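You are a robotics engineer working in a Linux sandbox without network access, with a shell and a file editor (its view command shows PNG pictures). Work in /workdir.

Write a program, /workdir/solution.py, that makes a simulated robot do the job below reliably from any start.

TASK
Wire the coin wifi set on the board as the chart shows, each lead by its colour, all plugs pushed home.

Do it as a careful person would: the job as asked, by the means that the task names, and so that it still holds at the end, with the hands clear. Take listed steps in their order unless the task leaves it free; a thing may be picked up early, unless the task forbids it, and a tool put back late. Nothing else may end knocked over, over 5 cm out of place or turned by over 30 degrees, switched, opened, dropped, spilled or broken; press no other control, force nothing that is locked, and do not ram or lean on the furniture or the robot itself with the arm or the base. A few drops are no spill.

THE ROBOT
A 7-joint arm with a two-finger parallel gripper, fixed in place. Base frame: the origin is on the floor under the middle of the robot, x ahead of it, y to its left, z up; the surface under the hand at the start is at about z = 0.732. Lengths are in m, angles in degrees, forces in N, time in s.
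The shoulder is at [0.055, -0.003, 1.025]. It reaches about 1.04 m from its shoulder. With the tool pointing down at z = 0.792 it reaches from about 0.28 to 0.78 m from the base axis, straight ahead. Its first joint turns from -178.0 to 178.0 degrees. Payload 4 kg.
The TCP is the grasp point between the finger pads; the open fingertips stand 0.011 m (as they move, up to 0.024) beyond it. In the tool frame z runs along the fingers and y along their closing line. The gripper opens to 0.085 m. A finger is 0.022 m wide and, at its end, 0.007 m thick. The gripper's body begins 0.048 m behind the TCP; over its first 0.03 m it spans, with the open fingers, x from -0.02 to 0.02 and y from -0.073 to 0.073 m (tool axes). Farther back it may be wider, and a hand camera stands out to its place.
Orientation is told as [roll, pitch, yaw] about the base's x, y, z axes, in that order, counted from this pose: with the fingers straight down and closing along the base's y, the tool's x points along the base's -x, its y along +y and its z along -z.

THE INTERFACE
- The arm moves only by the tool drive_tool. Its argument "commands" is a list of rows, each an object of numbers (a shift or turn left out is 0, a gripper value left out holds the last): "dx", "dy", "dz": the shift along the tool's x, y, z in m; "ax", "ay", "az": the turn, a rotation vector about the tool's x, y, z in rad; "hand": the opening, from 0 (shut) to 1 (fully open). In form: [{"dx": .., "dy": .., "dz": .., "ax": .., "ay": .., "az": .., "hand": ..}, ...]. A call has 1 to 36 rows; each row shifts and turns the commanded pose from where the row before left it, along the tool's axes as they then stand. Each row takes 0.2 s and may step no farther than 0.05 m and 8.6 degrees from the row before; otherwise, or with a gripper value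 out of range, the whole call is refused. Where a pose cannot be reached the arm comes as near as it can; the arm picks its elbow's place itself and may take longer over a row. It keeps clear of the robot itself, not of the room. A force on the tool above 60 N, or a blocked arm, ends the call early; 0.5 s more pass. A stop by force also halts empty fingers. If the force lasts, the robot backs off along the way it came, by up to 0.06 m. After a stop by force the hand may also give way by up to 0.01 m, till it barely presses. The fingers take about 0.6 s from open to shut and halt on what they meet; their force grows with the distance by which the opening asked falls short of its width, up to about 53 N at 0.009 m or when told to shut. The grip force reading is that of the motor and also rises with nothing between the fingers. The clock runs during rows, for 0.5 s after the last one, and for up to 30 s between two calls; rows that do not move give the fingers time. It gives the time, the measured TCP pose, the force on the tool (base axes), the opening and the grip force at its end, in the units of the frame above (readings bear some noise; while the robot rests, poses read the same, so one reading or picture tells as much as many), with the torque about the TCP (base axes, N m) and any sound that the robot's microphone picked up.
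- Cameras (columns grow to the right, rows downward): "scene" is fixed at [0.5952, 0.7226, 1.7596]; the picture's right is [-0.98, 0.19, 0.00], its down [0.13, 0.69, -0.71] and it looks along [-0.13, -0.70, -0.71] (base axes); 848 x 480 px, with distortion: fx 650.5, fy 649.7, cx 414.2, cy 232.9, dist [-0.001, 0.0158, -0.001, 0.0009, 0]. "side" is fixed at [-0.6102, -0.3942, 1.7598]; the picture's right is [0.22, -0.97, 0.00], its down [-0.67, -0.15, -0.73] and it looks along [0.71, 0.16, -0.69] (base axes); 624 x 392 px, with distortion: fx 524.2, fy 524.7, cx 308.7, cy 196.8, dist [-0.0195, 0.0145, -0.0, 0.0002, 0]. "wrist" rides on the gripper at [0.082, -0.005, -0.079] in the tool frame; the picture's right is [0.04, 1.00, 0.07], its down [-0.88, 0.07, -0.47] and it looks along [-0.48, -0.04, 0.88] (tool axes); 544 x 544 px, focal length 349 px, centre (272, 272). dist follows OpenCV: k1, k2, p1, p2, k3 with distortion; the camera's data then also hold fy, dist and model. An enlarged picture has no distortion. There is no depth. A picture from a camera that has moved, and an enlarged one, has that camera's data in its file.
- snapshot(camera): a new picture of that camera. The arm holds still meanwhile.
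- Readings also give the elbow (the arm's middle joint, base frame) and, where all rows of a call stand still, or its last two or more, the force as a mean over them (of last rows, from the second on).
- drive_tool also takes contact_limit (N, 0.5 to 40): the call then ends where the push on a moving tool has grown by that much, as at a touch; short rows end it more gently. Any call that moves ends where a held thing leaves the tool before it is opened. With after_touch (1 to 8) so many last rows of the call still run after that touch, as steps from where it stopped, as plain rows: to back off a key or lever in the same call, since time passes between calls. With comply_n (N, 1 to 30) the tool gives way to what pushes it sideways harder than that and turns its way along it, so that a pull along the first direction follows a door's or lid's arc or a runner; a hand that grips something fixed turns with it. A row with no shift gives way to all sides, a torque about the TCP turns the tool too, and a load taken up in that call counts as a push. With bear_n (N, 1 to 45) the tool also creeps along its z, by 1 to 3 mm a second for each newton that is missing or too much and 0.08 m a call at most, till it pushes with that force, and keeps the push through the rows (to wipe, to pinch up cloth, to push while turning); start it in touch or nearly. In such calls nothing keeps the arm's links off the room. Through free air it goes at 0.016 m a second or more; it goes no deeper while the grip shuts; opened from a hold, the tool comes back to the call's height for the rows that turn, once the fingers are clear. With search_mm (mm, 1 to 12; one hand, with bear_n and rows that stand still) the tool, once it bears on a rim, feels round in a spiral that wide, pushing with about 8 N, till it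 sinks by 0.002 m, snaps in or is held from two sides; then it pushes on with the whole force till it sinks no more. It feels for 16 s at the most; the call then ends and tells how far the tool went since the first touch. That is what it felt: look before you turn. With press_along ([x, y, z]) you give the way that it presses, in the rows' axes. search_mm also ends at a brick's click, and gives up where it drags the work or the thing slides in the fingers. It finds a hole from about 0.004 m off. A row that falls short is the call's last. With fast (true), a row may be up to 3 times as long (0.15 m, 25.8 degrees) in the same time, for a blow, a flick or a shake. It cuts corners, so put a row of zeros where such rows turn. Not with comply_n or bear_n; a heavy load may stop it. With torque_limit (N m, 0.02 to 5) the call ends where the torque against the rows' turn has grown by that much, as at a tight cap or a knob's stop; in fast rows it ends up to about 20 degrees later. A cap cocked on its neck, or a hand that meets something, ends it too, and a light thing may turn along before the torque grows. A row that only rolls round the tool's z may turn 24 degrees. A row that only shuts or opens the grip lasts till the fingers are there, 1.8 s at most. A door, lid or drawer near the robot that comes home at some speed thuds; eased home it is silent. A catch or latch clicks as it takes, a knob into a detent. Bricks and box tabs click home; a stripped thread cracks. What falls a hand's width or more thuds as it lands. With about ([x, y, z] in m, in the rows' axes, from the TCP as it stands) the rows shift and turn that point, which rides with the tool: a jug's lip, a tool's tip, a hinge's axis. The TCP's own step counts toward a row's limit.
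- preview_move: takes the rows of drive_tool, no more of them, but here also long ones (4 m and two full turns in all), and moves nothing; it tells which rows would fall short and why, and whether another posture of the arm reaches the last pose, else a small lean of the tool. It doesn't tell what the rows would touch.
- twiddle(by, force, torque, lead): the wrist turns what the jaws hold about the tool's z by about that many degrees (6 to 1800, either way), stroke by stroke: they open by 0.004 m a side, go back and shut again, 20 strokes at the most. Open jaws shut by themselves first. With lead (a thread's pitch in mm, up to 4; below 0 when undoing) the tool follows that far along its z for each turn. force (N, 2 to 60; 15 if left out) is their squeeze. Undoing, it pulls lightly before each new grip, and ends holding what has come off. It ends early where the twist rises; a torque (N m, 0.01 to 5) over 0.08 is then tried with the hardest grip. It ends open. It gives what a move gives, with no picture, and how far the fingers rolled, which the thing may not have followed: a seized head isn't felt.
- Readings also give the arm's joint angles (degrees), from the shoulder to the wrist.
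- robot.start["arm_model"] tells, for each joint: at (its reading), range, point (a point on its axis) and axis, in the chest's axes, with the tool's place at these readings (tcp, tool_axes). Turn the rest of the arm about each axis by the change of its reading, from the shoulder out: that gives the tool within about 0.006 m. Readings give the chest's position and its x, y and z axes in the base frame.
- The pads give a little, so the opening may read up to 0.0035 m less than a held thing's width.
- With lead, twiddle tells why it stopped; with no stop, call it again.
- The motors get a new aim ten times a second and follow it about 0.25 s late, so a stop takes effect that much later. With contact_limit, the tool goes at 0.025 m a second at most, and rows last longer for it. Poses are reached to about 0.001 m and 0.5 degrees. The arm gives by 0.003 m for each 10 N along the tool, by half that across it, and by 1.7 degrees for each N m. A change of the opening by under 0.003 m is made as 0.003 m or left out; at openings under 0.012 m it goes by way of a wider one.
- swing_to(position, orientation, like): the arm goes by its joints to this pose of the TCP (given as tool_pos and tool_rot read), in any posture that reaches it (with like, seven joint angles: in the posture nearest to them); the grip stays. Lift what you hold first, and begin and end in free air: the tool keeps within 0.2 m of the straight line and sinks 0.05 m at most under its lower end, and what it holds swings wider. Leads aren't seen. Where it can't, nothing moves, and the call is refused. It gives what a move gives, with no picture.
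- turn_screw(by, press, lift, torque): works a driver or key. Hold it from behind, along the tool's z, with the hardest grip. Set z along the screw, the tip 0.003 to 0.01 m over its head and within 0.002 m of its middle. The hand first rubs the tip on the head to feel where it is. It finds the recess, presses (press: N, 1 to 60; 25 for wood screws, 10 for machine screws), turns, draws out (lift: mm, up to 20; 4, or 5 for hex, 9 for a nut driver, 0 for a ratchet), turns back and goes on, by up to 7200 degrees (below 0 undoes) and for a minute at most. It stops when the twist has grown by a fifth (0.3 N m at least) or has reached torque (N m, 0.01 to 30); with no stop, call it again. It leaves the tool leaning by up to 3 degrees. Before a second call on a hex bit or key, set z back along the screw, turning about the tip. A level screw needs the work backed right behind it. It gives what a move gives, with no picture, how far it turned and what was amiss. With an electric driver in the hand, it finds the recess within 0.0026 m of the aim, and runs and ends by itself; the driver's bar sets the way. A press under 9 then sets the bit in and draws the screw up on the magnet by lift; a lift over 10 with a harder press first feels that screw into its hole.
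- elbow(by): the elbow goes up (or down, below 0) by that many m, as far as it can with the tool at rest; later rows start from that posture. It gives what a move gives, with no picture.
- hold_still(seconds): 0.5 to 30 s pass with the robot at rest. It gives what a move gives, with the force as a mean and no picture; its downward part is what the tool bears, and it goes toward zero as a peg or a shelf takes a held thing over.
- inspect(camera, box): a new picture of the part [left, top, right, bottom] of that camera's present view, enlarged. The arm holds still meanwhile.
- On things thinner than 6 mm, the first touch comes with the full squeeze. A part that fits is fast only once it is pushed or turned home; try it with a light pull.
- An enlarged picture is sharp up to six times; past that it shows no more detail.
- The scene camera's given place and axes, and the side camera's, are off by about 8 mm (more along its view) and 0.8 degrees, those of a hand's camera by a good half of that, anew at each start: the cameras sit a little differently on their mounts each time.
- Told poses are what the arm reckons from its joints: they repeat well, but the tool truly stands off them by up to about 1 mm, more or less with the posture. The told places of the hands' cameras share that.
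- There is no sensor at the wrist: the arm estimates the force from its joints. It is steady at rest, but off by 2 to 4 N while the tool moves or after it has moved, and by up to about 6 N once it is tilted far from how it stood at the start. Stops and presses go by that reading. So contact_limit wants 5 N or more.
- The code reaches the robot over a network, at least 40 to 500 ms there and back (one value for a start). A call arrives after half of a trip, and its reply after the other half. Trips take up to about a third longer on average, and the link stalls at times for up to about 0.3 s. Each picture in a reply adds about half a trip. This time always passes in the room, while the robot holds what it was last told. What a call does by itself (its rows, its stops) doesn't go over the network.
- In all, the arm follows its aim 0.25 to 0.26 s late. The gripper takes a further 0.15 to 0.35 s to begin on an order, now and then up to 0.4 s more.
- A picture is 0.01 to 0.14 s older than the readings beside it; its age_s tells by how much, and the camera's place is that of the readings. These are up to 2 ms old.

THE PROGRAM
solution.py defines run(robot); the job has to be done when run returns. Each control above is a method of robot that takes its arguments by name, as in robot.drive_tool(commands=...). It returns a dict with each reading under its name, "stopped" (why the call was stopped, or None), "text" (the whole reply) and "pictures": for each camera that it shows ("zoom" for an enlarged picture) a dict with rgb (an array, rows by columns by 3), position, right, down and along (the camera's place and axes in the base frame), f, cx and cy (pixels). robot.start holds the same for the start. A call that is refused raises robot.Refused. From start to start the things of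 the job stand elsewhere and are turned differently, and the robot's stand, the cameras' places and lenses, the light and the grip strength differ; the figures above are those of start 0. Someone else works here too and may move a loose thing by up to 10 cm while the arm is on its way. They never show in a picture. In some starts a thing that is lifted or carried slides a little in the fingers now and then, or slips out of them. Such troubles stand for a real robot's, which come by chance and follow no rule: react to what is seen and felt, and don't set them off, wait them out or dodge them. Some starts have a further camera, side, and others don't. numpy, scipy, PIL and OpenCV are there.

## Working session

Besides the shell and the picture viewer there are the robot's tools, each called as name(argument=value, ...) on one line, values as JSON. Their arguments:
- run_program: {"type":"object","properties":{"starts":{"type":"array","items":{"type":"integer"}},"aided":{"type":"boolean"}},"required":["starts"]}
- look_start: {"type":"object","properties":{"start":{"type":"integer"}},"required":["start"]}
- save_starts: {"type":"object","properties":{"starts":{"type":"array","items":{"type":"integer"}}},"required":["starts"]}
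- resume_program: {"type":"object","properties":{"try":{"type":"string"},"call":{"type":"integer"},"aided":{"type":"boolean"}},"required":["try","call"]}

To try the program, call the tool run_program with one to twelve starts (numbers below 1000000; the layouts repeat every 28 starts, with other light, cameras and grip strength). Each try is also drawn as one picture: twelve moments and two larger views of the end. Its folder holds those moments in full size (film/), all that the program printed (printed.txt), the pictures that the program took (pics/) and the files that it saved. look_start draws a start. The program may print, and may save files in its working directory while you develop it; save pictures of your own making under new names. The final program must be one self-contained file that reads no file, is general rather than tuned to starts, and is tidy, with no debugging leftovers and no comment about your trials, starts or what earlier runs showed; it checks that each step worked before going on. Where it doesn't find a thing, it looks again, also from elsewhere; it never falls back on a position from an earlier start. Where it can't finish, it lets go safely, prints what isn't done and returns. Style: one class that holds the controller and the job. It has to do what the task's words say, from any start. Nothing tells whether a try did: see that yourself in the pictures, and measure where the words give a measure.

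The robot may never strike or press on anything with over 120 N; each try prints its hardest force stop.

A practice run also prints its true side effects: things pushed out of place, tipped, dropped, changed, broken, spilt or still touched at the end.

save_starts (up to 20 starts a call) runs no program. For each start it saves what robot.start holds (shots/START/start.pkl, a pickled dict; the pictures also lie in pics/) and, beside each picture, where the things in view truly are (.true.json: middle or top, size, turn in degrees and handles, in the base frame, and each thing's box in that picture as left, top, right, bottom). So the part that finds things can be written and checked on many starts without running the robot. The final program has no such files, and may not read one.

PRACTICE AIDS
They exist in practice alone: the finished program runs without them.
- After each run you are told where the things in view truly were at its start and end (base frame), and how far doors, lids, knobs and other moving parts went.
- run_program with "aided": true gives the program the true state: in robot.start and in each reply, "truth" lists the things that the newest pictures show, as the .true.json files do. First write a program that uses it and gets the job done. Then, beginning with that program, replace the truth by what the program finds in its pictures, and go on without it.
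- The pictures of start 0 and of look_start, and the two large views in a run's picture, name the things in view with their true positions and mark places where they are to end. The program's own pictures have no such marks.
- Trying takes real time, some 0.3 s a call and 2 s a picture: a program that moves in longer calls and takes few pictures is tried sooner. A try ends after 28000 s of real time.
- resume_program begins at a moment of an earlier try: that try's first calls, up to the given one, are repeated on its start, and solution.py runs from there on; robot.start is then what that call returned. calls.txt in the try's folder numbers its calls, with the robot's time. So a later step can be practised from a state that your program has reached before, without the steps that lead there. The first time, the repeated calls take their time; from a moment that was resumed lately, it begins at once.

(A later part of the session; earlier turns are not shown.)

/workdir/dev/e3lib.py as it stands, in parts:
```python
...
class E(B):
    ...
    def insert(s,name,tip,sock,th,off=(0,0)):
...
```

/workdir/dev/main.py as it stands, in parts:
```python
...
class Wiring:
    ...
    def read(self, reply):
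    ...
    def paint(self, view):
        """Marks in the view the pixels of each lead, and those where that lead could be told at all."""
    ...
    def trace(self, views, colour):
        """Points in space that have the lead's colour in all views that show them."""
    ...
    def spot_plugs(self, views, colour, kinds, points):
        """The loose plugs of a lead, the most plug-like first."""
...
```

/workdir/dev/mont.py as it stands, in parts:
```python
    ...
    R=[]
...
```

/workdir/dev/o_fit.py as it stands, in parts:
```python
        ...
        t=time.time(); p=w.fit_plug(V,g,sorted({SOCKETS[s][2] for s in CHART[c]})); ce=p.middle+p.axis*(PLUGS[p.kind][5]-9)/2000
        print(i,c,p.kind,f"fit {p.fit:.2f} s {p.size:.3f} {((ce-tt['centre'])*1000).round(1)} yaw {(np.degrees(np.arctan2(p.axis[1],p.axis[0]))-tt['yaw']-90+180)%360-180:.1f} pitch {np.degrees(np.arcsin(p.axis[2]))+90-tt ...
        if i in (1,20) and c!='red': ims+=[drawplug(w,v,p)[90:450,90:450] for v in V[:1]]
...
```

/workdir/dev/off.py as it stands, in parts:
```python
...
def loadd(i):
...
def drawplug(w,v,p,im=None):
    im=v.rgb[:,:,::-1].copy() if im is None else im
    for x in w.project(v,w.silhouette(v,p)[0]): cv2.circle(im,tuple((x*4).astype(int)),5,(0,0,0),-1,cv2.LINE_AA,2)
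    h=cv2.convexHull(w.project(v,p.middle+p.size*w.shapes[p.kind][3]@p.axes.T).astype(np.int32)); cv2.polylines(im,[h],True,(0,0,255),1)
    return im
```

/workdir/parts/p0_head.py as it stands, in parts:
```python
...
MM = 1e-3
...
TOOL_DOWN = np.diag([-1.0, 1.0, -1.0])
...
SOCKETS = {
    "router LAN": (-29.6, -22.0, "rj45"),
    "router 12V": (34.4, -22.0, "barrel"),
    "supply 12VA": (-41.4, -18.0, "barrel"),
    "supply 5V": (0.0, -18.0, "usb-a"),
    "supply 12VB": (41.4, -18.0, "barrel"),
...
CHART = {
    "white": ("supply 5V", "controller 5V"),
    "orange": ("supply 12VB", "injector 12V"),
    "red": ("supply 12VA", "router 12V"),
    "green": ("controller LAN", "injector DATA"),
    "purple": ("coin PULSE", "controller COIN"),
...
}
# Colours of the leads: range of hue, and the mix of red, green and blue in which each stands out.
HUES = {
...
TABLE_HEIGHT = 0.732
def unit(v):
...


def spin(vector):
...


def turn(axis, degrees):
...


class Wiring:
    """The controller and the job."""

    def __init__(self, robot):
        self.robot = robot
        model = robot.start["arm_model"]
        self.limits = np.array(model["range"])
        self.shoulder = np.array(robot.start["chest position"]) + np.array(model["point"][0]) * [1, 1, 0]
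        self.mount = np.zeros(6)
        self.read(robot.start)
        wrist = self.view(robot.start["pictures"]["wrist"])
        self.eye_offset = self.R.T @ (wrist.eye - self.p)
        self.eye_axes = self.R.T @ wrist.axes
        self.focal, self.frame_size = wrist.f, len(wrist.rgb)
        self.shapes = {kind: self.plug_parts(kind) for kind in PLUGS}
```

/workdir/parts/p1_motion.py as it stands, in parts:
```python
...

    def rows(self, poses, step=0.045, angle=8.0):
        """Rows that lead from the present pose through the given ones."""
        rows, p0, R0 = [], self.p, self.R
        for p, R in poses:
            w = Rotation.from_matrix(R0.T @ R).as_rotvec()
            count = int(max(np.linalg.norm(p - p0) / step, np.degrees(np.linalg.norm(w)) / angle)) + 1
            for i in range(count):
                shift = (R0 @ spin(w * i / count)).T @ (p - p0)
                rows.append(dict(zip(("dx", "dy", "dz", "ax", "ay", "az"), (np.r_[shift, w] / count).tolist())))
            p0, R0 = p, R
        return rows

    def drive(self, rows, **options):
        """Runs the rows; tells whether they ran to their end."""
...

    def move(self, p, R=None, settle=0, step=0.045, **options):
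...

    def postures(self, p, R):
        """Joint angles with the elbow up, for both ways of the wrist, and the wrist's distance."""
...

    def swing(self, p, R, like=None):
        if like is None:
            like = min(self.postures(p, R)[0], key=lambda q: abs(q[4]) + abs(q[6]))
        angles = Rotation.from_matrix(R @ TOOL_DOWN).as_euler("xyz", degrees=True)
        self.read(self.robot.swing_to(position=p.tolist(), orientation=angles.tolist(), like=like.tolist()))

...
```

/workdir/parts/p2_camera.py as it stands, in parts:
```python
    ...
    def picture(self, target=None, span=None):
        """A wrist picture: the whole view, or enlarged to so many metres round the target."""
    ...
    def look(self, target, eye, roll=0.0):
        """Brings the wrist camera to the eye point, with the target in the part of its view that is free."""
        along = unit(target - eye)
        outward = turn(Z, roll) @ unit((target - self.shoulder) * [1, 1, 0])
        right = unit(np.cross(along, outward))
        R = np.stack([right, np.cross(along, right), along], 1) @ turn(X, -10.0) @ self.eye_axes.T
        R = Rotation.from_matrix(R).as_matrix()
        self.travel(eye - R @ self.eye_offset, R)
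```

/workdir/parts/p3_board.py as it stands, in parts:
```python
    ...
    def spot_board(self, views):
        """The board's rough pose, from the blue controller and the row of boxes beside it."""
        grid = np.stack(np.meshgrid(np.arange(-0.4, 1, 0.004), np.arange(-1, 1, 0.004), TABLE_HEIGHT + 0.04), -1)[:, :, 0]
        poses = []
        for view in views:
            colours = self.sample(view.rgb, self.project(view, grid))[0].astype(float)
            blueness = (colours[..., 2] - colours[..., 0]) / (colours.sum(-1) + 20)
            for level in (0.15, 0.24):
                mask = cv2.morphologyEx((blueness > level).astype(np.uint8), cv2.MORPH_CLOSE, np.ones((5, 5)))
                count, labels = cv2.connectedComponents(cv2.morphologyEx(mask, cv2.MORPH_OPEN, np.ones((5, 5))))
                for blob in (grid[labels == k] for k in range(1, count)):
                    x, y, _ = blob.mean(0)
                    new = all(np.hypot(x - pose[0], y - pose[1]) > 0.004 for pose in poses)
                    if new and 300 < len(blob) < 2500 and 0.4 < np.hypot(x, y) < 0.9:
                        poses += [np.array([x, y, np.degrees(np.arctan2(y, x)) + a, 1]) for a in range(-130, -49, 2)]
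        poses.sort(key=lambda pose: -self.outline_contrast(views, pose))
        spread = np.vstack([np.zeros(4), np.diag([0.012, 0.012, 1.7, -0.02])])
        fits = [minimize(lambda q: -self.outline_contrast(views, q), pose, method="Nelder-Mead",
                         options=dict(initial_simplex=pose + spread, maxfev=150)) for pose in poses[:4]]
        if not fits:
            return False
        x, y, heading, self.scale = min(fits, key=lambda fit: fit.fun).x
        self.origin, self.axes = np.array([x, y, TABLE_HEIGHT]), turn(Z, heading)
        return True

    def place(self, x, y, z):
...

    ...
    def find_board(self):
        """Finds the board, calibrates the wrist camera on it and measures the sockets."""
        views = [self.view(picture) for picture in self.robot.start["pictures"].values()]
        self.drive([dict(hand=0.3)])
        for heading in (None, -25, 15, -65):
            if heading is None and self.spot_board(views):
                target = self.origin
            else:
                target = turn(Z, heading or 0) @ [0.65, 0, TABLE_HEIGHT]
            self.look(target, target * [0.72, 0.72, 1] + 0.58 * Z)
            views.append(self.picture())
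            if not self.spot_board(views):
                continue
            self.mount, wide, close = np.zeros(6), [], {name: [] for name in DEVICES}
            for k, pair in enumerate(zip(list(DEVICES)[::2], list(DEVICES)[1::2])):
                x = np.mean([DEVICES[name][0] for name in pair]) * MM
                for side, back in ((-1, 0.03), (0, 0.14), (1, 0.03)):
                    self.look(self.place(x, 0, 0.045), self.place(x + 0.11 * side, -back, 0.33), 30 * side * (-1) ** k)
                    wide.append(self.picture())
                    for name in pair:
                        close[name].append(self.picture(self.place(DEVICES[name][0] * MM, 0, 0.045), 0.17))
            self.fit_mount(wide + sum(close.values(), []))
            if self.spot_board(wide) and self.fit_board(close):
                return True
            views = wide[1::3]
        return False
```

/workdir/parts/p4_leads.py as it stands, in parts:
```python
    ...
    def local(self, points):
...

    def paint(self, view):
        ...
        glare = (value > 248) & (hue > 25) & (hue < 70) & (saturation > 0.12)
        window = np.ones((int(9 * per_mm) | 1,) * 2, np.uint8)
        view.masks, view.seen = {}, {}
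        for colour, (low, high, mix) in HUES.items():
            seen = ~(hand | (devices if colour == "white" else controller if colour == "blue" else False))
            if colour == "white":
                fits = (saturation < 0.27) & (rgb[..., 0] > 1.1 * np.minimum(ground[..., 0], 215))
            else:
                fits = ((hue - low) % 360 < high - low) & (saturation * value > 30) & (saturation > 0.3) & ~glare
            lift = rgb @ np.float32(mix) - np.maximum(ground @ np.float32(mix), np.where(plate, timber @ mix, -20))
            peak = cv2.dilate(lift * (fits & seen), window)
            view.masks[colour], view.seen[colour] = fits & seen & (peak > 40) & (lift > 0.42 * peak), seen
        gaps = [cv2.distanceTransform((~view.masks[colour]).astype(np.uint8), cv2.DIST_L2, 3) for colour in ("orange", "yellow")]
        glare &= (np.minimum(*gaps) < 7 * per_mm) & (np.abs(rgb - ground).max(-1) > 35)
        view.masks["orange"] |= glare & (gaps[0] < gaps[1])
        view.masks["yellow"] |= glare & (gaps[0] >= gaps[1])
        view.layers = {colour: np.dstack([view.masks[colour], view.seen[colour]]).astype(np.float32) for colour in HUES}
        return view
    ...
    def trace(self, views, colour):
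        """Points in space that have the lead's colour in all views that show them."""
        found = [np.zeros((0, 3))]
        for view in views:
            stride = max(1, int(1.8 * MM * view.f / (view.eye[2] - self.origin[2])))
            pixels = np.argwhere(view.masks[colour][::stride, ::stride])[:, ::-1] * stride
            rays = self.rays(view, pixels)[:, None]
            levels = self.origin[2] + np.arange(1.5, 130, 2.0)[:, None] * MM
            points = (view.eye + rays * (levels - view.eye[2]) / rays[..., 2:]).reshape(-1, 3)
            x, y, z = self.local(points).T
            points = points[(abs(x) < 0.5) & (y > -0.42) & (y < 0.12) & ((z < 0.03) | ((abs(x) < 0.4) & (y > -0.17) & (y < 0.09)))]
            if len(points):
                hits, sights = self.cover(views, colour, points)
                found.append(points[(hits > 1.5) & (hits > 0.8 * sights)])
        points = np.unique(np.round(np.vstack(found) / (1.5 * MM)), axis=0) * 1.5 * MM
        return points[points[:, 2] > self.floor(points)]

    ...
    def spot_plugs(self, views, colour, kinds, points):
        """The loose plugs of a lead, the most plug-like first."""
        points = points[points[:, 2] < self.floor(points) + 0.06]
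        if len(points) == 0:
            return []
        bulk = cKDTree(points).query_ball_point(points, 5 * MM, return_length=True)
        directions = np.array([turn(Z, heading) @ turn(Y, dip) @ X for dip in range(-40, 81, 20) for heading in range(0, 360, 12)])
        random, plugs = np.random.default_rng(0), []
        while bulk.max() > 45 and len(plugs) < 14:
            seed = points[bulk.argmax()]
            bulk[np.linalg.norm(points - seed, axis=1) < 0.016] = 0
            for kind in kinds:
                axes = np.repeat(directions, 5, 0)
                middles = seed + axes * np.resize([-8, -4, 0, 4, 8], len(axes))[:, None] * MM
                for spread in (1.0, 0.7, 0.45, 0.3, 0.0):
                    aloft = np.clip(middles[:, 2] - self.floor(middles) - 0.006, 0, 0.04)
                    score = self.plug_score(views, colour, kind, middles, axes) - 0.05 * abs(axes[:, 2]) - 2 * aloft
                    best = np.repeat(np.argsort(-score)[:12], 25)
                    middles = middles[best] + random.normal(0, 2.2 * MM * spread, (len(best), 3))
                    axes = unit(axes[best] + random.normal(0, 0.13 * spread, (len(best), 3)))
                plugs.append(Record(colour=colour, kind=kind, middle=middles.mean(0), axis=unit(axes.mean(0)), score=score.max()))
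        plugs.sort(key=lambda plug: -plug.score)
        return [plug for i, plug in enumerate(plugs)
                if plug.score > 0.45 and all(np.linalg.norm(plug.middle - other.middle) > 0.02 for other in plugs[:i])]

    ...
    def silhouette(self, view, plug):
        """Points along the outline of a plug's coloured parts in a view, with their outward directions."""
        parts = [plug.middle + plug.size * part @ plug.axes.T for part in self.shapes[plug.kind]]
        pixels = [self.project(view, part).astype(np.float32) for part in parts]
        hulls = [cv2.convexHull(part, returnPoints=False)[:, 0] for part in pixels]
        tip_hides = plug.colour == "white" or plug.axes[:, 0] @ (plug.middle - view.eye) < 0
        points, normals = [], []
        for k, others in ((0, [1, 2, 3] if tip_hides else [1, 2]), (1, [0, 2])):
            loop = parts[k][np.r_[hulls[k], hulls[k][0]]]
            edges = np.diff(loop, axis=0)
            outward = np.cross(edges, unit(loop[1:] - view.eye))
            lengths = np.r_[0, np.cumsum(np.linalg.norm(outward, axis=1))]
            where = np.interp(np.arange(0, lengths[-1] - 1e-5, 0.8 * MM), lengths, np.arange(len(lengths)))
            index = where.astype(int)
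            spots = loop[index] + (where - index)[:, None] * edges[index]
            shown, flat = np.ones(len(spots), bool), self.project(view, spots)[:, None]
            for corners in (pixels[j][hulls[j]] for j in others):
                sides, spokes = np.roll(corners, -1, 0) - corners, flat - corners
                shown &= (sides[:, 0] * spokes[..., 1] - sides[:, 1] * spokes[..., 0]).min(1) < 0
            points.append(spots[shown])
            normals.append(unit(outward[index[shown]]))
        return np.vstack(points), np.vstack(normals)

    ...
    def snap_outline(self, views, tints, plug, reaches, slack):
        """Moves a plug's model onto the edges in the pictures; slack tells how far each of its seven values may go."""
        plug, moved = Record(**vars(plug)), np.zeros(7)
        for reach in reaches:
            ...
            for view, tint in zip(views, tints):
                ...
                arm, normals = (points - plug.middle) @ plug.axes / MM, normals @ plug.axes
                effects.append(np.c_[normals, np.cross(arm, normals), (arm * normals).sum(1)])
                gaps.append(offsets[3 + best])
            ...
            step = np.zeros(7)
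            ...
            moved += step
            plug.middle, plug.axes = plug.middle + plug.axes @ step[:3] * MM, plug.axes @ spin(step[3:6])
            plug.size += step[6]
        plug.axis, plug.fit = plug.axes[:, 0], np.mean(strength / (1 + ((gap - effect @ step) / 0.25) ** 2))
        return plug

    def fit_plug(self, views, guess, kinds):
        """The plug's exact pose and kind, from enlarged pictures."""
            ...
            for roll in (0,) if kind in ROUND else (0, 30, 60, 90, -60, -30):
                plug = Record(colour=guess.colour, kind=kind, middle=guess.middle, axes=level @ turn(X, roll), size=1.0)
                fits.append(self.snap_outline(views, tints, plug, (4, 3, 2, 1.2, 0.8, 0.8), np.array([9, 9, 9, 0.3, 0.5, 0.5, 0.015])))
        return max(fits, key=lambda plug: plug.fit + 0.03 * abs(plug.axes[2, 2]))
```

```bash
cd /workdir && python3 - <<'E'
p='parts/p4_leads.py'; s=open(p).read()
s=s.replace('plug.size * part','self.scale * part').replace('seven values','six values').replace('np.zeros(7)','np.zeros(6)').replace(', (arm * normals).sum(1)])','])').replace('step[3:6]','step[3:]').replace('            plug.size += step[6]\n','').replace(', size=1.0)',')').replace('0.5, 0.5, 0.015]','0.5, 0.5]')
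open(p,'w').write(s)
E
sed -i 's/p.size\*w/w.scale*w/' dev/off.py; sed -i 's/ s {p.size:.3f}//' dev/o_fit.py; python3 dev/o_fit.py | awk '{printf "%s %s %s ", $1,$3,$5; for(i=1;i<=NF;i++) if($i=="pitch"||$i=="roll") printf "%s ",$(i+1); printf "| "} NR%5==0{print ""}'
```

```text
1 barrel 0.86 0.0 10 | 1 barrel 0.97 1.1 0 | 1 rj45 0.83 -0.4 0 | 1 barrel 0.91 -0.2 -0 | 1 barrel 0.94 -0.9 2 | 
1 rj45 0.89 0.7 -1 | 1 usb-a 0.83 1.5 -0 | 1 rj45 0.60 1.7 -3 | 1 usb-c 0.81 0.0 -3 | 1 rj45 0.90 1.2 0 | 
2 barrel 0.40 1.4 -3 | 2 rj45 0.91 0.9 -0 | 2 barrel 0.94 0.1 1 | 2 barrel 0.95 -0.4 2 | 2 rj45 0.77 0.1 1 | 
2 barrel 0.78 -0.8 6 | 2 rj45 0.81 0.5 0 | 2 usb-a 0.88 0.5 -5 | 2 rj45 0.88 0.6 1 | 2 usb-c 0.83 0.2 7 | 
12 barrel 0.81 -0.6 2 | 12 rj45 0.89 1.1 -0 | 12 barrel 0.61 3.1 -3 | 12 barrel 0.91 0.3 -1 | 12 rj45 0.94 -0.8 0 | 
12 barrel 0.80 0.8 2 | 12 rj45 0.83 -1.2 -2 | 12 usb-a 0.75 2.4 42 | 12 rj45 0.88 -0.5 -1 | 12 usb-c 0.86 1.6 -38 | 
15 barrel 0.90 1.1 0 | 15 barrel 0.97 0.3 0 | 15 rj45 0.92 -0.3 -0 | 15 rj45 0.92 0.0 0 | 15 barrel 0.94 -0.5 -1 | 
15 barrel 0.89 -0.0 5 | 15 usb-a 0.84 2.5 -4 | 15 rj45 0.84 0.4 0 | 15 rj45 0.79 -0.6 -0 | 15 usb-c 0.81 -0.2 -1 | 
20 barrel 0.75 0.8 1 | 20 rj45 0.88 -0.2 2 | 20 barrel 0.75 0.7 -1 | 20 barrel 0.82 -0.9 0 | 20 rj45 0.79 0.2 0 | 
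20 barrel 0.92 -0.1 -1 | 20 usb-a 0.72 0.9 -2 | 20 rj45 0.81 -0.1 -6 | 20 usb-c 0.85 0.0 0 | 20 rj45 0.94 -0.5 0 | 
0.09014058113098145   | 
```

View /workdir/pics/a.png

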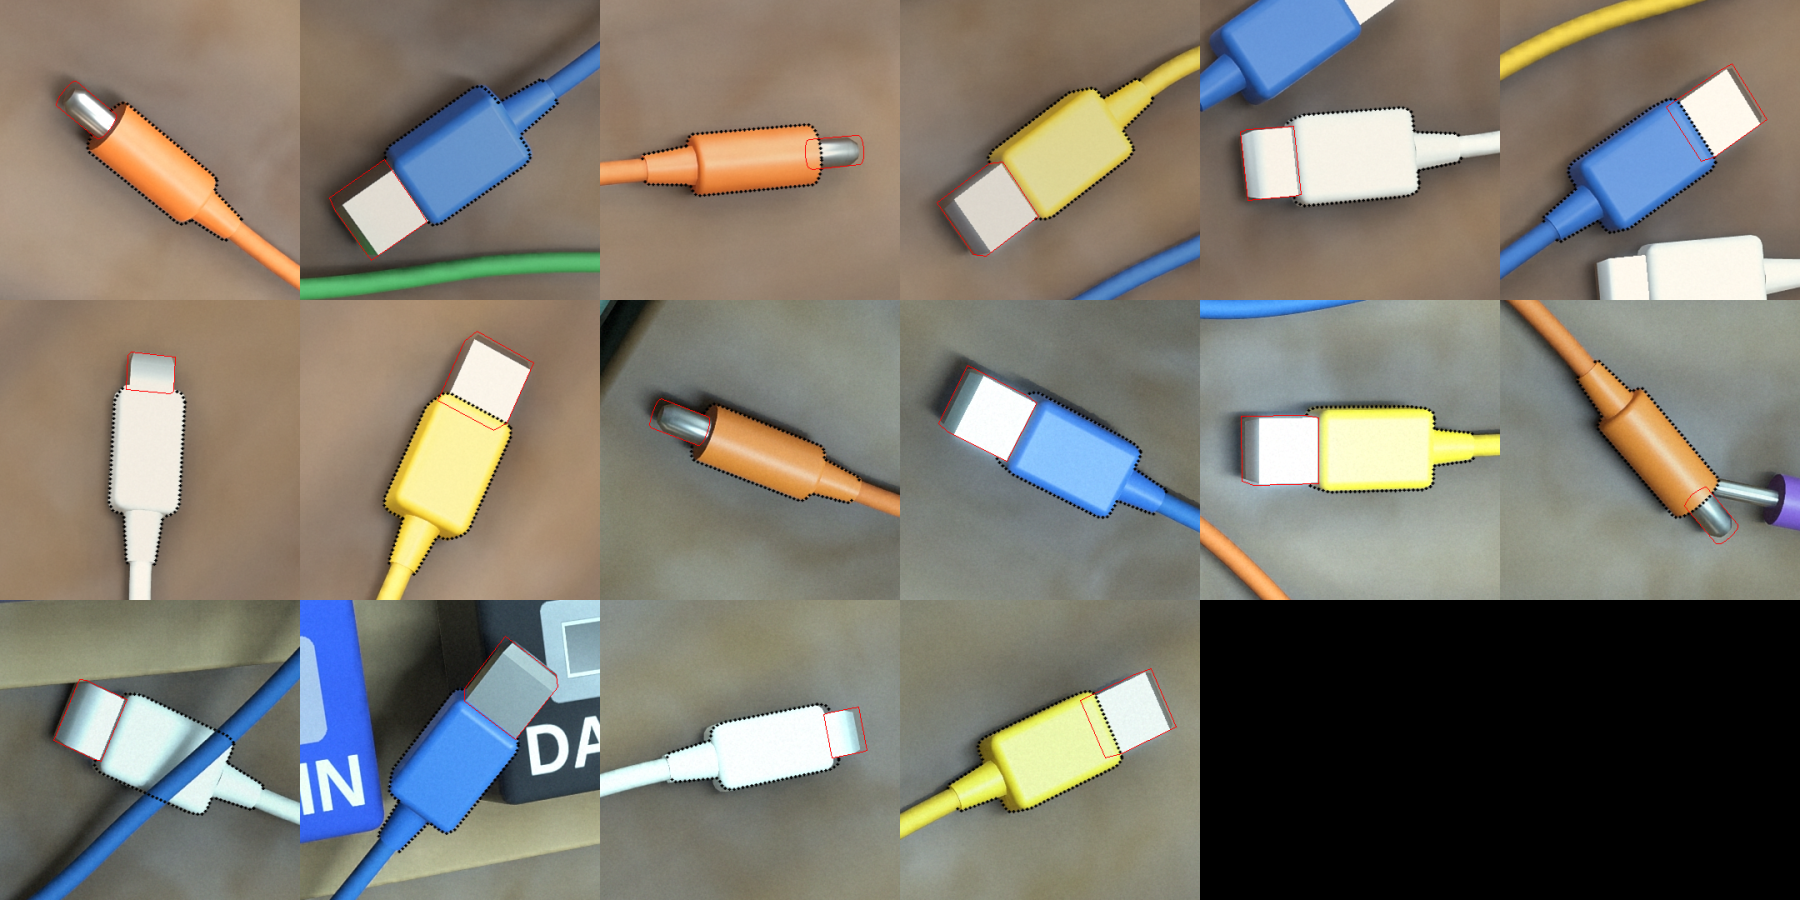

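```bash
cd /workdir
grep -E '^[0-9]+ \[|^dz|^touch|^shut' runs/005_start0/printed.txt | cut -c1-150 | awk 'NR%2==0 || /dz|touch|shut/' | sed 's/None \[\]//' ; sed -n 1,200p dev/e4.py | tail -42 | cut -c1-220; head -c 3500 runs/006_start0/printed.txt | tail -c 2500
```

```text
touch 21.2 [-43.3, 48.2, 1.2, 110.7, 68.4, 36.8, 36.3] 0.0275 [-1.5, -0.3, 1.6] stopped in row 1: the force on the tool changed by as much as was aske
dz [-0.75494221  0.24985583  0.7597382 ]
dz [-0.45494221  0.14985583  1.9597382 ]
shut 24.0 [-43.5, 48.0, 1.2, 110.7, 68.2, 36.7, 36.1] 0.0149 [-2.0, -0.3, -0.2] None {}
1 [-0.3  0.1  1.5] [ 0.4 -0.2  0.8] 
3 [-0.3  0.1 -0.5] [-0.6 -0.6  1.2] 
5 [-0.3  0.7 -1.8] [ 0.1 -0.8  2.4] 
7 [-0.4  0.8 -3. ] [ 0.3 -0.9  4.3] 
9 [-0.4  0.7 -4.8] [ 0.  -0.6  4.9] 
11 [-0.4  0.6 -6.1] [ 0.1 -0.9  6.7] 
13 [-0.2  0.8 -6.7] [ 0.2 -1.9  9. ] 
15 [-0.2  0.8 -7. ] [ 0.3 -2.4 10.4] 
17 [-0.3  0.8 -8.2] [ 0.5 -3.  13.1] 
19 [-0.2  1.  -9.3] [ 0.6 -4.  15.3] 
21 [ -0.1   1.1 -11.4] [ 1.1 -3.6 15.3] 
23 [ -0.2   1.  -11.5] [ 1.5 -5.8 17.8] 
25 [ -0.2   1.1 -11.6] [ 1.5 -8.1 23.1] 
27 [ -0.2   1.1 -11.6] [ 1.5 -8.8 24.8] 
29 [ -0.2   1.2 -11.7] [  0.6 -10.6  28.8] 
touch 94.7 [-11.5, 56.0, -10.4, 87.8, 36.8, 67.8, 23.9] 0.0275 [-1.7, -0.8, 2.2] stopped in row 1: the force on the tool changed by as much as was ask
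dz [-0.23541084 -0.20480809  0.6597382 ]
dz [-0.23541084 -0.30480809  1.9597382 ]
shut 97.5 [-11.5, 56.1, -10.5, 87.4, 36.6, 68.5, 24.4] 0.0108 [-2.8, -0.1, 2.1] None {}
1 [0.2 0.1 2.1] [0.4 0.7 0.8] 
3 [ 0.1 -0.1 -0.1] [0.2 0.8 1.3] 
5 [ 0.4 -0.8 -1.5] [-0.2  0.8  2.7] 
7 [ 0.1 -0.2 -2.2] [-0.6 -0.   4.9] 
9 [-0.5  0.6 -3.6] [-0.4  1.2  6.7] 
11 [-0.4  0.5 -4.1] [0.  0.4 8.7] 
13 [-0.4  0.4 -4.7] [ 0.2 -0.3 10.9] 
15 [-0.3  0.7 -5.9] [ 0.4 -1.4 14.4] 
17 [-0.5  0.7 -7.3] [-0.1 -1.2 14.3] 
19 [-0.5  0.6 -9.7] [-0.3 -1.  13.8] 
21 [-0.4  0.8 -9.9] [-0.1 -1.6 16.5] 
23 [ -0.5   0.8 -10. ] [ 0.3 -4.4 20.8] 
25 [ -0.5   1.  -10. ] [ 0.4 -5.5 24.7] 
27 [ -0.5   1.1 -10. ] [ 0.3 -6.7 28.6] 
M=np.stack([U,N,Z])
def tol(s,name,tip,sock,th,col,tests):
    R=frame(-Z,-N,th); p=sock-R@tip
    s.go(p+Z*0.04,R,step=0.025,ang=6); s.pr('carry')
    for (du,dn,rot) in tests:
        Rr=rv(np.radians(M.T@np.array(rot,float)))@R; p=sock-Rr@tip+(U*du+N*dn)/1000
        s.go(p+Z*0.003,Rr); s.fine(p+Z*0.003,Rr); f0=np.array(s.o['wrist_force']); e0=(M@(s.p+s.R@tip-sock)*1000).round(1)
        s.go(s.p-Z*0.012,s.R,step=0.002)
        print(name,(du,dn,rot),e0,'->',(M@(s.p+s.R@tip-sock)*1000).round(1),(M@(s.o['wrist_force']-f0)).round(1))
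        s.go(s.p+Z*0.02,s.R,step=0.004)
    t=min((t for t in s.o['truth'] if t['name']==col+' plug'),key=lambda t:np.linalg.norm(t['centre']-sock)); print(t,s.p+s.R@tip)
def flip(s,name,tip,sock,th,col,tl):
    R=frame(-Z,-N,th); p=sock-R@tip+N*0.0006
    s.go(p+Z*0.003,R); s.fine(p+Z*0.003,R); s.go(s.p-Z*0.035,R,step=0.002,contact_limit=22); s.pr('in'); print((M@(s.p+s.R@tip-sock)*1000).round(1)); s.still(); s.pr('in2')
    s.still(hand=0.32)
    def tr(): print(min((t for t in s.o['truth'] if t['name']==col+' plug'),key=lambda t:np.linalg.norm(t['centre']-sock)))
    tr()
    R=frame(-Z,-N,18); p=sock+Z*0.002-R@[-0.011,0,0.023]; s.go(p+Z*0.002,R); s.fine(p+Z*0.002,R); s.still(hand=0); s.pr('regrasp')
    tip=s.R.T@(sock-Z*tl-s.p)
    for i in range(6):
        s.take(s.r.drive_tool(commands=s.rows(s.p+Z*0.004,s.R))); print('pull',(M@(s.p+s.R@tip-sock)*1000).round(1),s.o['wrist_force'])
    s.go(s.p+Z*0.04,s.R)
    sg=1 if s.o['joint angles'][6]<0 else -1
    for k in (90,180):
        Rr=Rz(sg*k)@R; s.go(sock-Rr@tip+Z*0.04,Rr); s.pr('turn')
    p=sock-Rr@tip; s.go(p+Z*0.003,Rr); s.fine(p+Z*0.003,Rr); s.go(s.p-Z*0.035,s.R,step=0.002,contact_limit=25); s.pr('flipped'); print((M@(s.p+s.R@tip-sock)*1000).round(1))
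    s.still(hand=0.32); s.go(s.p+Z*0.15,s.R); tr(); s.shots(name,sock,100)
def run(robot):
    s=E(robot); z=(0,0,0)
    T=[(0,0.7,z),(0,2,z),(0,3,z),(0,4,z),(0,-1,z),(0,-2,z),(1.5,0.7,z),(2.5,0.7,z),(3.5,0.7,z),(0,0.7,(6,0,0)),(0,0.7,(-12,0,0)),(0,0.7,(0,0,8)),(0,0.7,(0,0,16))]
    tip=s.pick('a',[0.330,-0.278],24,0.044,0.006,55); tol(s,'rj',tip,SOCK['out'],55,'yellow',T); flip(s,'rj',tip,SOCK['out'],55,'yellow',0.012)
    t=[t for t in robot.snapshot(camera='scene')['truth'] if t['name']=='white plug'][0]
    tip=s.pick('b',t['centre'],t['yaw'],0.040,0.0045,55); tol(s,'usba',tip,SOCK['s5'],55,'white',T); flip(s,'usba',tip,SOCK['s5'],55,'white',0.0085)
    t=[t for t in robot.snapshot(camera='scene')['truth'] if t['name']=='orange plug'][1]
    tip=s.pick('c',t['centre'],t['yaw'],0.041,0.0055,55); tol(s,'barrel',tip,SOCK['r12'],55,'orange',T[:-2])
    s.go(s.p+Z*0.15,s.R)
    for k,(y,pt) in enumerate([(-10,0),(80,0)]):
        s.go([0.42,-0.05,1.05],Rz(180+y)@R0)
        for c in ['scene','side']:
            x,y=proj(robot.start['pictures'][c],s.p-0.09*s.R[:,2]); s.zoom(f'g{k}'+c,[x-130,y-80,x+130,y+80],c)
 0, 0)) [-0.3  1.7  3.2] -> [0.1 2.4 0.3] [-1.3 -5.4 14.9]
rj (0, 3, (0, 0, 0)) [-0.2  2.8  3.6] -> [-0.   2.6  0.4] [-0.3 -7.  17.2]
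rj (0, 4, (0, 0, 0)) [0.2 3.7 3.8] -> [0.2 3.8 1.5] [-0.5 -6.4 17.8]
rj (0, -1, (0, 0, 0)) [-0.  -2.   2.6] -> [ 0.   0.3 -5.1] [0.3 0.8 6.2]
rj (0, -2, (0, 0, 0)) [ 0.1 -1.7  3. ] -> [ 0.4  0.  -4.7] [-2.1  0.1  5.6]
rj (1.5, 0.7, (0, 0, 0)) [0.7 0.3 2.2] -> [ 0.4 -0.1 -5.4] [-1.6 -2.   8. ]
rj (2.5, 0.7, (0, 0, 0)) [2.3 0.5 2.8] -> [2.5 0.7 1.6] [-1.4 -7.7 19.9]
rj (3.5, 0.7, (0, 0, 0)) [3.8 0.4 2.9] -> [4.  0.7 1.5] [-0.9 -5.6 17.9]
rj (0, 0.7, (6, 0, 0)) [0.1 0.6 2.8] -> [ 0.6  0.4 -3.8] [-1.5 -2.4  8.1]
rj (0, 0.7, (-12, 0, 0)) [-0.4  0.2  3. ] -> [-0.   0.2 -0.2] [-1.2 -5.2 16.3]
rj (0, 0.7, (0, 0, 8)) [-0.4  0.8  2.8] -> [ 0.1  0.4 -0.8] [-0.9 -6.3 14.4]
rj (0, 0.7, (0, 0, 16)) [-0.1  0.8  3.2] -> [0.1 0.7 0.3] [-1.6 -6.5 16.4]
{'name': 'yellow plug', 'centre': [0.435, -0.408, 0.803], 'size': [0.015, 0.012, 0.044], 'yaw': 73.0, 'tilt': 1, 'foot_top_z': [0.781, 0.825]} [ 0.43568536 -0.40902866  0.78106342]
stopped stopped in row 15: the force on the tool changed by as much as was asked; the commanded pose now lies on the row's line, as far along as the tool got
in 153.9 [-68.6, 52.6, -9.2, 134.2, 23.8, -57.7, 11.5] 0.0149 [-2.2, -0.8, 0.1] stopped in row 15: the force on the tool changed by as much as was asked; the commanded pose now lies on the row's line, as far along as the tool got {}
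[  0.3   0.5 -11.3]
in2 155.3 [-68.7, 52.0, -9.4, 133.9, 24.0, -56.3, 10.9] 0.0149 [-2.4, -0.5, 1.9] None {}
{'name': 'yellow plug', 'centre': [0.434, -0.407, 0.781], 'size': [0.015, 0.012, 0.044], 'yaw': 58.0, 'tilt': 1, 'foot_top_z': [0.759, 0.804]}
regrasp 161.3 [-62.5, 42.5, -18.2, 101.3, 18.4, 21.2, 1.7] 0.0149 [-1.1, -0.4, 1.5] None {}
pull [  0.1  -0.1 -12. ] [0.7, -2.3, -6.4]
pull [ -0.   -0.1 -12. ] [2.5, -4.2, -13.3]
pull [-0.2 -0.1 -7.5] [2.5, -4.1, -11.6]
pull [0.2 0.5 4.9] [0.1, 0.4, -0.9]
pull [0.3 0.2 8.6] [-1.4, -0.1, -0.1]
pull [ 0.  -0.2 12.2] [-1.1, -1.2, -0.2]
turn 171.6 [-25.0, 44.2, 22.3, 83.9, 3.6, 51.6, -83.9] 0.0149 [-1.1, 0.0, 0.3] None {}
turn 174.7 [-32.0, 59.3, 35.8, 55.0, -23.1, 90.0, -151.8] 0.0149 [-2.3, -1.9, 0.8] None {}
stopped stopped in row 16: the force on the tool changed by as much as was asked; the commanded pose now lies on the row's line, as far along as the tool got
flipped 182.1 [-31.4, 62.5, 35.2, 58.5, -24.6, 83.4, -151.4] 0.0149 [-1.8, -0.9, 2.5] stopped in row 16: the force on the tool
```

```bash
cd /workdir && df -h . | tail -1; du -sh runs/007_start1/pics; ls runs/007_start1/pics | wc -l; ls runs/007_start1/pics | sed -n '8,16p'; python3 - <<'E'
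import sys; sys.path.insert(0,'dev')
from off import *
from scipy.sparse.csgraph import dijkstra
for i in (1,2,12,15,20):
    w,D=loadd(i); V=[w.paint(v) for v in D['sur']]; o=''
    for c in CHART:
        P=w.trace(V,c); L=w.spot_plugs(V,c,sorted({SOCKETS[s][2] for s in CHART[c]}),P)
        if len(L)<2: continue
        Q=np.unique(np.round(P[P[:,2]<w.origin[2]+.008,:2]/.002),axis=0)*.002
        Q=np.vstack([[(p.middle-0.02*p.axis)[:2] for p in L[:2]],Q]); T=cKDTree(Q)
        o+=f" {c} {dijkstra(T.sparse_distance_matrix(T,0.016),indices=0)[1]:.3f} ({' '.join(f'{p.score:.2f}' for p in L[:3])})"
    print(i,round(w.scale,2),o)
E
```

```text
/dev/vda        252G  2.3G   79G   3% /
23M	runs/007_start1/pics
114
005_wrist.png
008_wrist.json
008_wrist.png
009_zoom.json
009_zoom.png
010_zoom.json
010_zoom.png
012_wrist.json
012_wrist.png
1 0.96  white 0.222 (0.99 0.91 0.77) orange 0.331 (0.99 0.91 0.70) red 0.222 (0.98 0.95 0.70) green 0.223 (0.99 0.98 0.67) purple 0.308 (0.98 0.91 0.59) yellow 0.310 (0.99 0.91 0.59) blue inf (1.00 0.99 0.70)
2 0.95  white 0.219 (0.98 0.91 0.82) orange 0.331 (0.93 0.84 0.71) red 0.220 (0.98 0.94 0.60) green 0.212 (1.00 0.91 0.62) purple inf (0.88 0.68 0.48) yellow inf (0.90 0.86 0.60) blue inf (0.99 0.97 0.69)
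12 1.0  white 0.221 (0.99 0.91 0.77) orange 0.331 (0.96 0.95 0.62) red 0.223 (0.99 0.98 0.68) green 0.225 (0.97 0.89 0.61) purple inf (0.91 0.81 0.58) yellow 0.311 (0.94 0.84 0.62) blue 0.407 (0.99 0.97 0.74)
15 1.0  white 0.223 (1.00 0.91 0.79) orange 0.329 (0.97 0.91 0.62) red 0.221 (1.00 0.99 0.61) green 0.220 (0.99 0.91 0.64) purple 0.311 (1.00 0.90 0.60) yellow 0.311 (0.98 0.93 0.62) blue 0.406 (0.99 0.99 0.65)
20 0.95  white 0.222 (1.00 0.84 0.78) orange 0.327 (0.98 0.91 0.61) red 0.222 (1.00 0.98 0.61) green 0.215 (1.00 1.00 0.59) purple 0.306 (0.99 0.91 0.63) yellow 0.309 (0.98 0.91 0.59) blue inf (0.91 0.68 0.68)
```

```bash
cd /workdir && python3 - <<'E'
p='parts/p0_head.py'; s=open(p).read()
s=s.replace('# Colours of the leads','LENGTHS = {"white": 0.222, "orange": 0.33, "red": 0.222, "green": 0.222, "purple": 0.31, "yellow": 0.31, "blue": 0.407}\n# Colours of the leads')
s+='''        self.seated, self.extents = set(), {}
'''
open(p,'w').write(s)
p='parts/p1_motion.py'; s=open(p).read()
a=s.index('    def swing')
s=s[:a]+'''    def align(self, p, R):
        for _ in range(4):
            self.move(p, R, settle=1)
            if np.linalg.norm(self.p - p) < 0.45 * MM:
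                break
        return np.linalg.norm(self.p - p) < 2 * MM and Rotation.from_matrix(self.R.T @ R).magnitude() < 0.03

    def grip(self, opening):
        self.drive([dict(hand=min(1.0, opening / 0.085)), {}, {}])

    def roll(self, p, R):
        """The tool's lean from straight down, and its roll: zero with the camera turned away from the base."""
        lean = unit(np.cross(R[:, 2], Z)) * np.arccos(np.clip(-R[2, 2], -1, 1))
        outward = spin(-lean) @ R[:, 0]
        return lean, (heading(outward) - heading(p - self.shoulder) + 180) % 360 - 180

    def present_roll(self):
        roll = self.roll(self.p, self.R)[1]
        return roll + 360 * round((self.joints[4] + self.joints[6] - roll) / 360)

    def route(self, corners, R0, roll0, R1, roll1, step=0.04, angle=7.5):
        """Poses along a line of corners, in which lean and roll change evenly."""
        lean0, lean1 = self.roll(corners[0], R0)[0], self.roll(corners[-1], R1)[0]
        yaw0, yaw1 = (roll + heading(p - self.shoulder) + 180 for roll, p in ((roll0, corners[0]), (roll1, corners[-1])))
        marks = np.r_[0, np.cumsum(np.linalg.norm(np.diff(corners, axis=0), axis=1) + 1e-9)]
        count = int(max(marks[-1] / step, np.hypot(yaw1 - yaw0, np.degrees(np.linalg.norm(lean1 - lean0))) / angle)) + 1
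        return [(np.array([np.interp(t * marks[-1], marks, values) for values in np.transpose(corners)]),
                 spin(lean0 + t * (lean1 - lean0)) @ turn(Z, yaw0 + t * (yaw1 - yaw0)) @ TOOL_DOWN)
                for t in np.arange(1, count + 1) / count]

    def reachable(self, poses):
        picked = [poses[i] for i in np.unique(np.linspace(0, len(poses) - 1, 34).round().astype(int))]
        try:
            return "would fall short" not in self.robot.preview_move(commands=self.rows(picked, 4, 180))
        except self.robot.Refused:
            return False

    def swing(self, p, R, roll):
        like = min(self.postures(p, R)[0], key=lambda q: abs(q[4]) + abs(q[4] + q[6] - roll))
        angles = Rotation.from_matrix(R @ TOOL_DOWN).as_euler("xyz", degrees=True)
        try:
            self.read(self.robot.swing_to(position=p.tolist(), orientation=angles.tolist(), like=like.tolist()))
        except self.robot.Refused:
            return False
        return True

    def travel(self, p, R, roll=None):
        """Takes the empty hand through free air, and by the joints if the arm has wound itself up."""
        roll = self.roll(p, R)[1] if roll is None else roll
        for _ in range(2):
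            poses = self.route([self.p, p], self.R, self.present_roll(), R, roll)
            wound = abs(self.joints[2]) > 60 or abs(self.joints[4]) > 110 or not self.reachable(poses)
            if wound and min(self.p[2], p[2]) > TABLE_HEIGHT + 0.16 and self.swing(p, R, roll):
                poses = [(p, R)]
            self.drive(self.rows(poses) + [{}, {}])
            if np.linalg.norm(self.p - p) < 0.01 and Rotation.from_matrix(self.R.T @ R).magnitude() < 0.05:
                return True
        return False
'''
s=s.replace('step=0.045, angle=8.0','step=0.048, angle=8.5')
open(p,'w').write(s)
p='parts/p0_head.py'; s=open(p).read()
s=s.replace('''class Wiring''','''def heading(v):
    return np.degrees(np.arctan2(v[1], v[0]))


class Wiring''').replace('        self.limits = np.array(model["range"])\n','')
open(p,'w').write(s)
p='parts/p2_camera.py'; s=open(p).read()
a=s.index('        along = unit(target - eye)')
s=s[:a]+'''        outward = unit((target - self.shoulder) * [1, 1, 0])
        for _ in range(12):
            along = unit(target - eye)
            right = unit(np.cross(along, turn(Z, roll) @ outward))
            R = np.stack([right, np.cross(along, right), along], 1) @ turn(X, -10.0) @ self.eye_axes.T
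            R = Rotation.from_matrix(R).as_matrix()
            p = eye - R @ self.eye_offset
            (joints, _), reach = self.postures(p, R)
            if reach < 0.71 and joints[1] > -12 and joints[3] < 135 and joints[5] < 108:
                break
            eye = eye + outward * (0.015 if joints[1] <= -12 or joints[3] >= 135 else -0.015)
        return self.travel(p, R)
'''
open(p,'w').write(s)
p='parts/p3_board.py'; s=open(p).read()
s=s.replace('x, y, heading, self.scale','x, y, yaw, self.scale').replace('turn(Z, heading)\n','turn(Z, yaw)\n').replace('for heading in (None','for bearing in (None').replace('if heading is None','if bearing is None').replace('heading or 0','bearing or 0').replace('[0.72, 0.72, 1]','[0.8, 0.8, 1]')
open(p,'w').write(s)
p='parts/p4_leads.py'; s=open(p).read()
s=s.replace('turn(Z, heading) @ turn(Y, dip) @ X for dip in range(-40, 81, 20) for heading in','turn(Z, yaw) @ turn(Y, dip) @ X for dip in range(-40, 81, 20) for yaw in')
s=s.replace('& (saturation > 0.3) & ~glare','& ~glare\n                fits &= saturation > (0.17 if colour in ("purple", "green") else 0.3)')
s=s.replace('((z < 0.03) | ((abs(x) < 0.4) & (y > -0.17) & (y < 0.09)))]','((z < 0.03) | (((abs(x) > 0.39) | (y > -0.17)) & (y < 0.09)))]')
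s+='''
    def survey(self, low, high, y=-0.14):
        """Pictures of a stretch of the table from several sides, and the points of every lead in it."""
        stops = np.linspace(low - 0.15, high + 0.15, 3 + 2 * int((high - low) / 0.3))
        if abs(self.local(self.p)[0] - stops[-1]) < abs(self.local(self.p)[0] - stops[0]):
            stops = stops[::-1]
        views = []
        for k, stop in enumerate(stops):
            x = np.clip(stop, min(low + 0.12, (low + high) / 2), max(high - 0.12, (low + high) / 2))
            target = self.place(x, y, 0)
            eye = self.place(np.clip(stop, x - 0.15, x + 0.15), y + (0.15 if k % 2 else -0.03), 0.42)
            self.look(target, eye, 0.7 * (heading(self.axes[:, 1]) - heading(target - self.shoulder)))
            views += [self.paint(self.picture(self.place(x + side, y, 0), 0.38)) for side in (-0.12, 0.12)]
        return views, {colour: self.trace(views, colour) for colour in CHART}

    def measure(self, guess):
        """Looks closely at a plug from three sides: its exact pose, and the leads round it."""
        across = unit(np.cross(Z, guess.axis))
        along = np.cross(across, Z) * np.sign(np.cross(across, Z) @ (self.place(0, -0.2, 0) - guess.middle))
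        across *= np.sign(across @ (self.p - guess.middle))
        views = []
        for side in (0.11 * across - 0.02 * along, 0.09 * along, -0.11 * across - 0.02 * along):
            self.look(guess.middle, guess.middle + side + 0.3 * Z)
            views.append(self.paint(self.picture(guess.middle, 0.11)))
        kinds = sorted({SOCKETS[socket][2] for socket in CHART[guess.colour] if socket not in self.seated})
        return self.fit_plug(views, guess, kinds), views
'''
open(p,'w').write(s)
E
grep -n "def cover" -A6 parts/p4_leads.py; grep -h "preview\|fall short\|in reach" -m3 runs/00[34]_start0/printed.txt | cut -c1-600
```

```text
65:    def cover(self, views, colour, points):
66-        """In how many views each point has the lead's colour, and in how many it can be seen."""
67-        total = sum(self.sample(view.layers[colour], self.project(view, points))[0] for view in views)
68-        return total[..., 0], total[..., 1]
69-
70-    def floor(self, points):
71-        """The height of the table, plate or device under these points."""
{'stopped': None, 'text': 'would fall short: row 2 (row 2: joint 4 at its end (1 is at the shoulder); short by 0.295 m and 0.0 degrees; no clear posture reaches the last pose from here)', 'would fall short': 'row 2 (row 2: joint 4 at its end (1 is at the shoulder); short by 0.295 m and 0.0 degrees; no clear posture reaches the last pose from here)', 'pictures': {}}
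{'stopped': None, 'text': 'every row is in reach', 'every row is in reach': '', 'pictures': {}}
```

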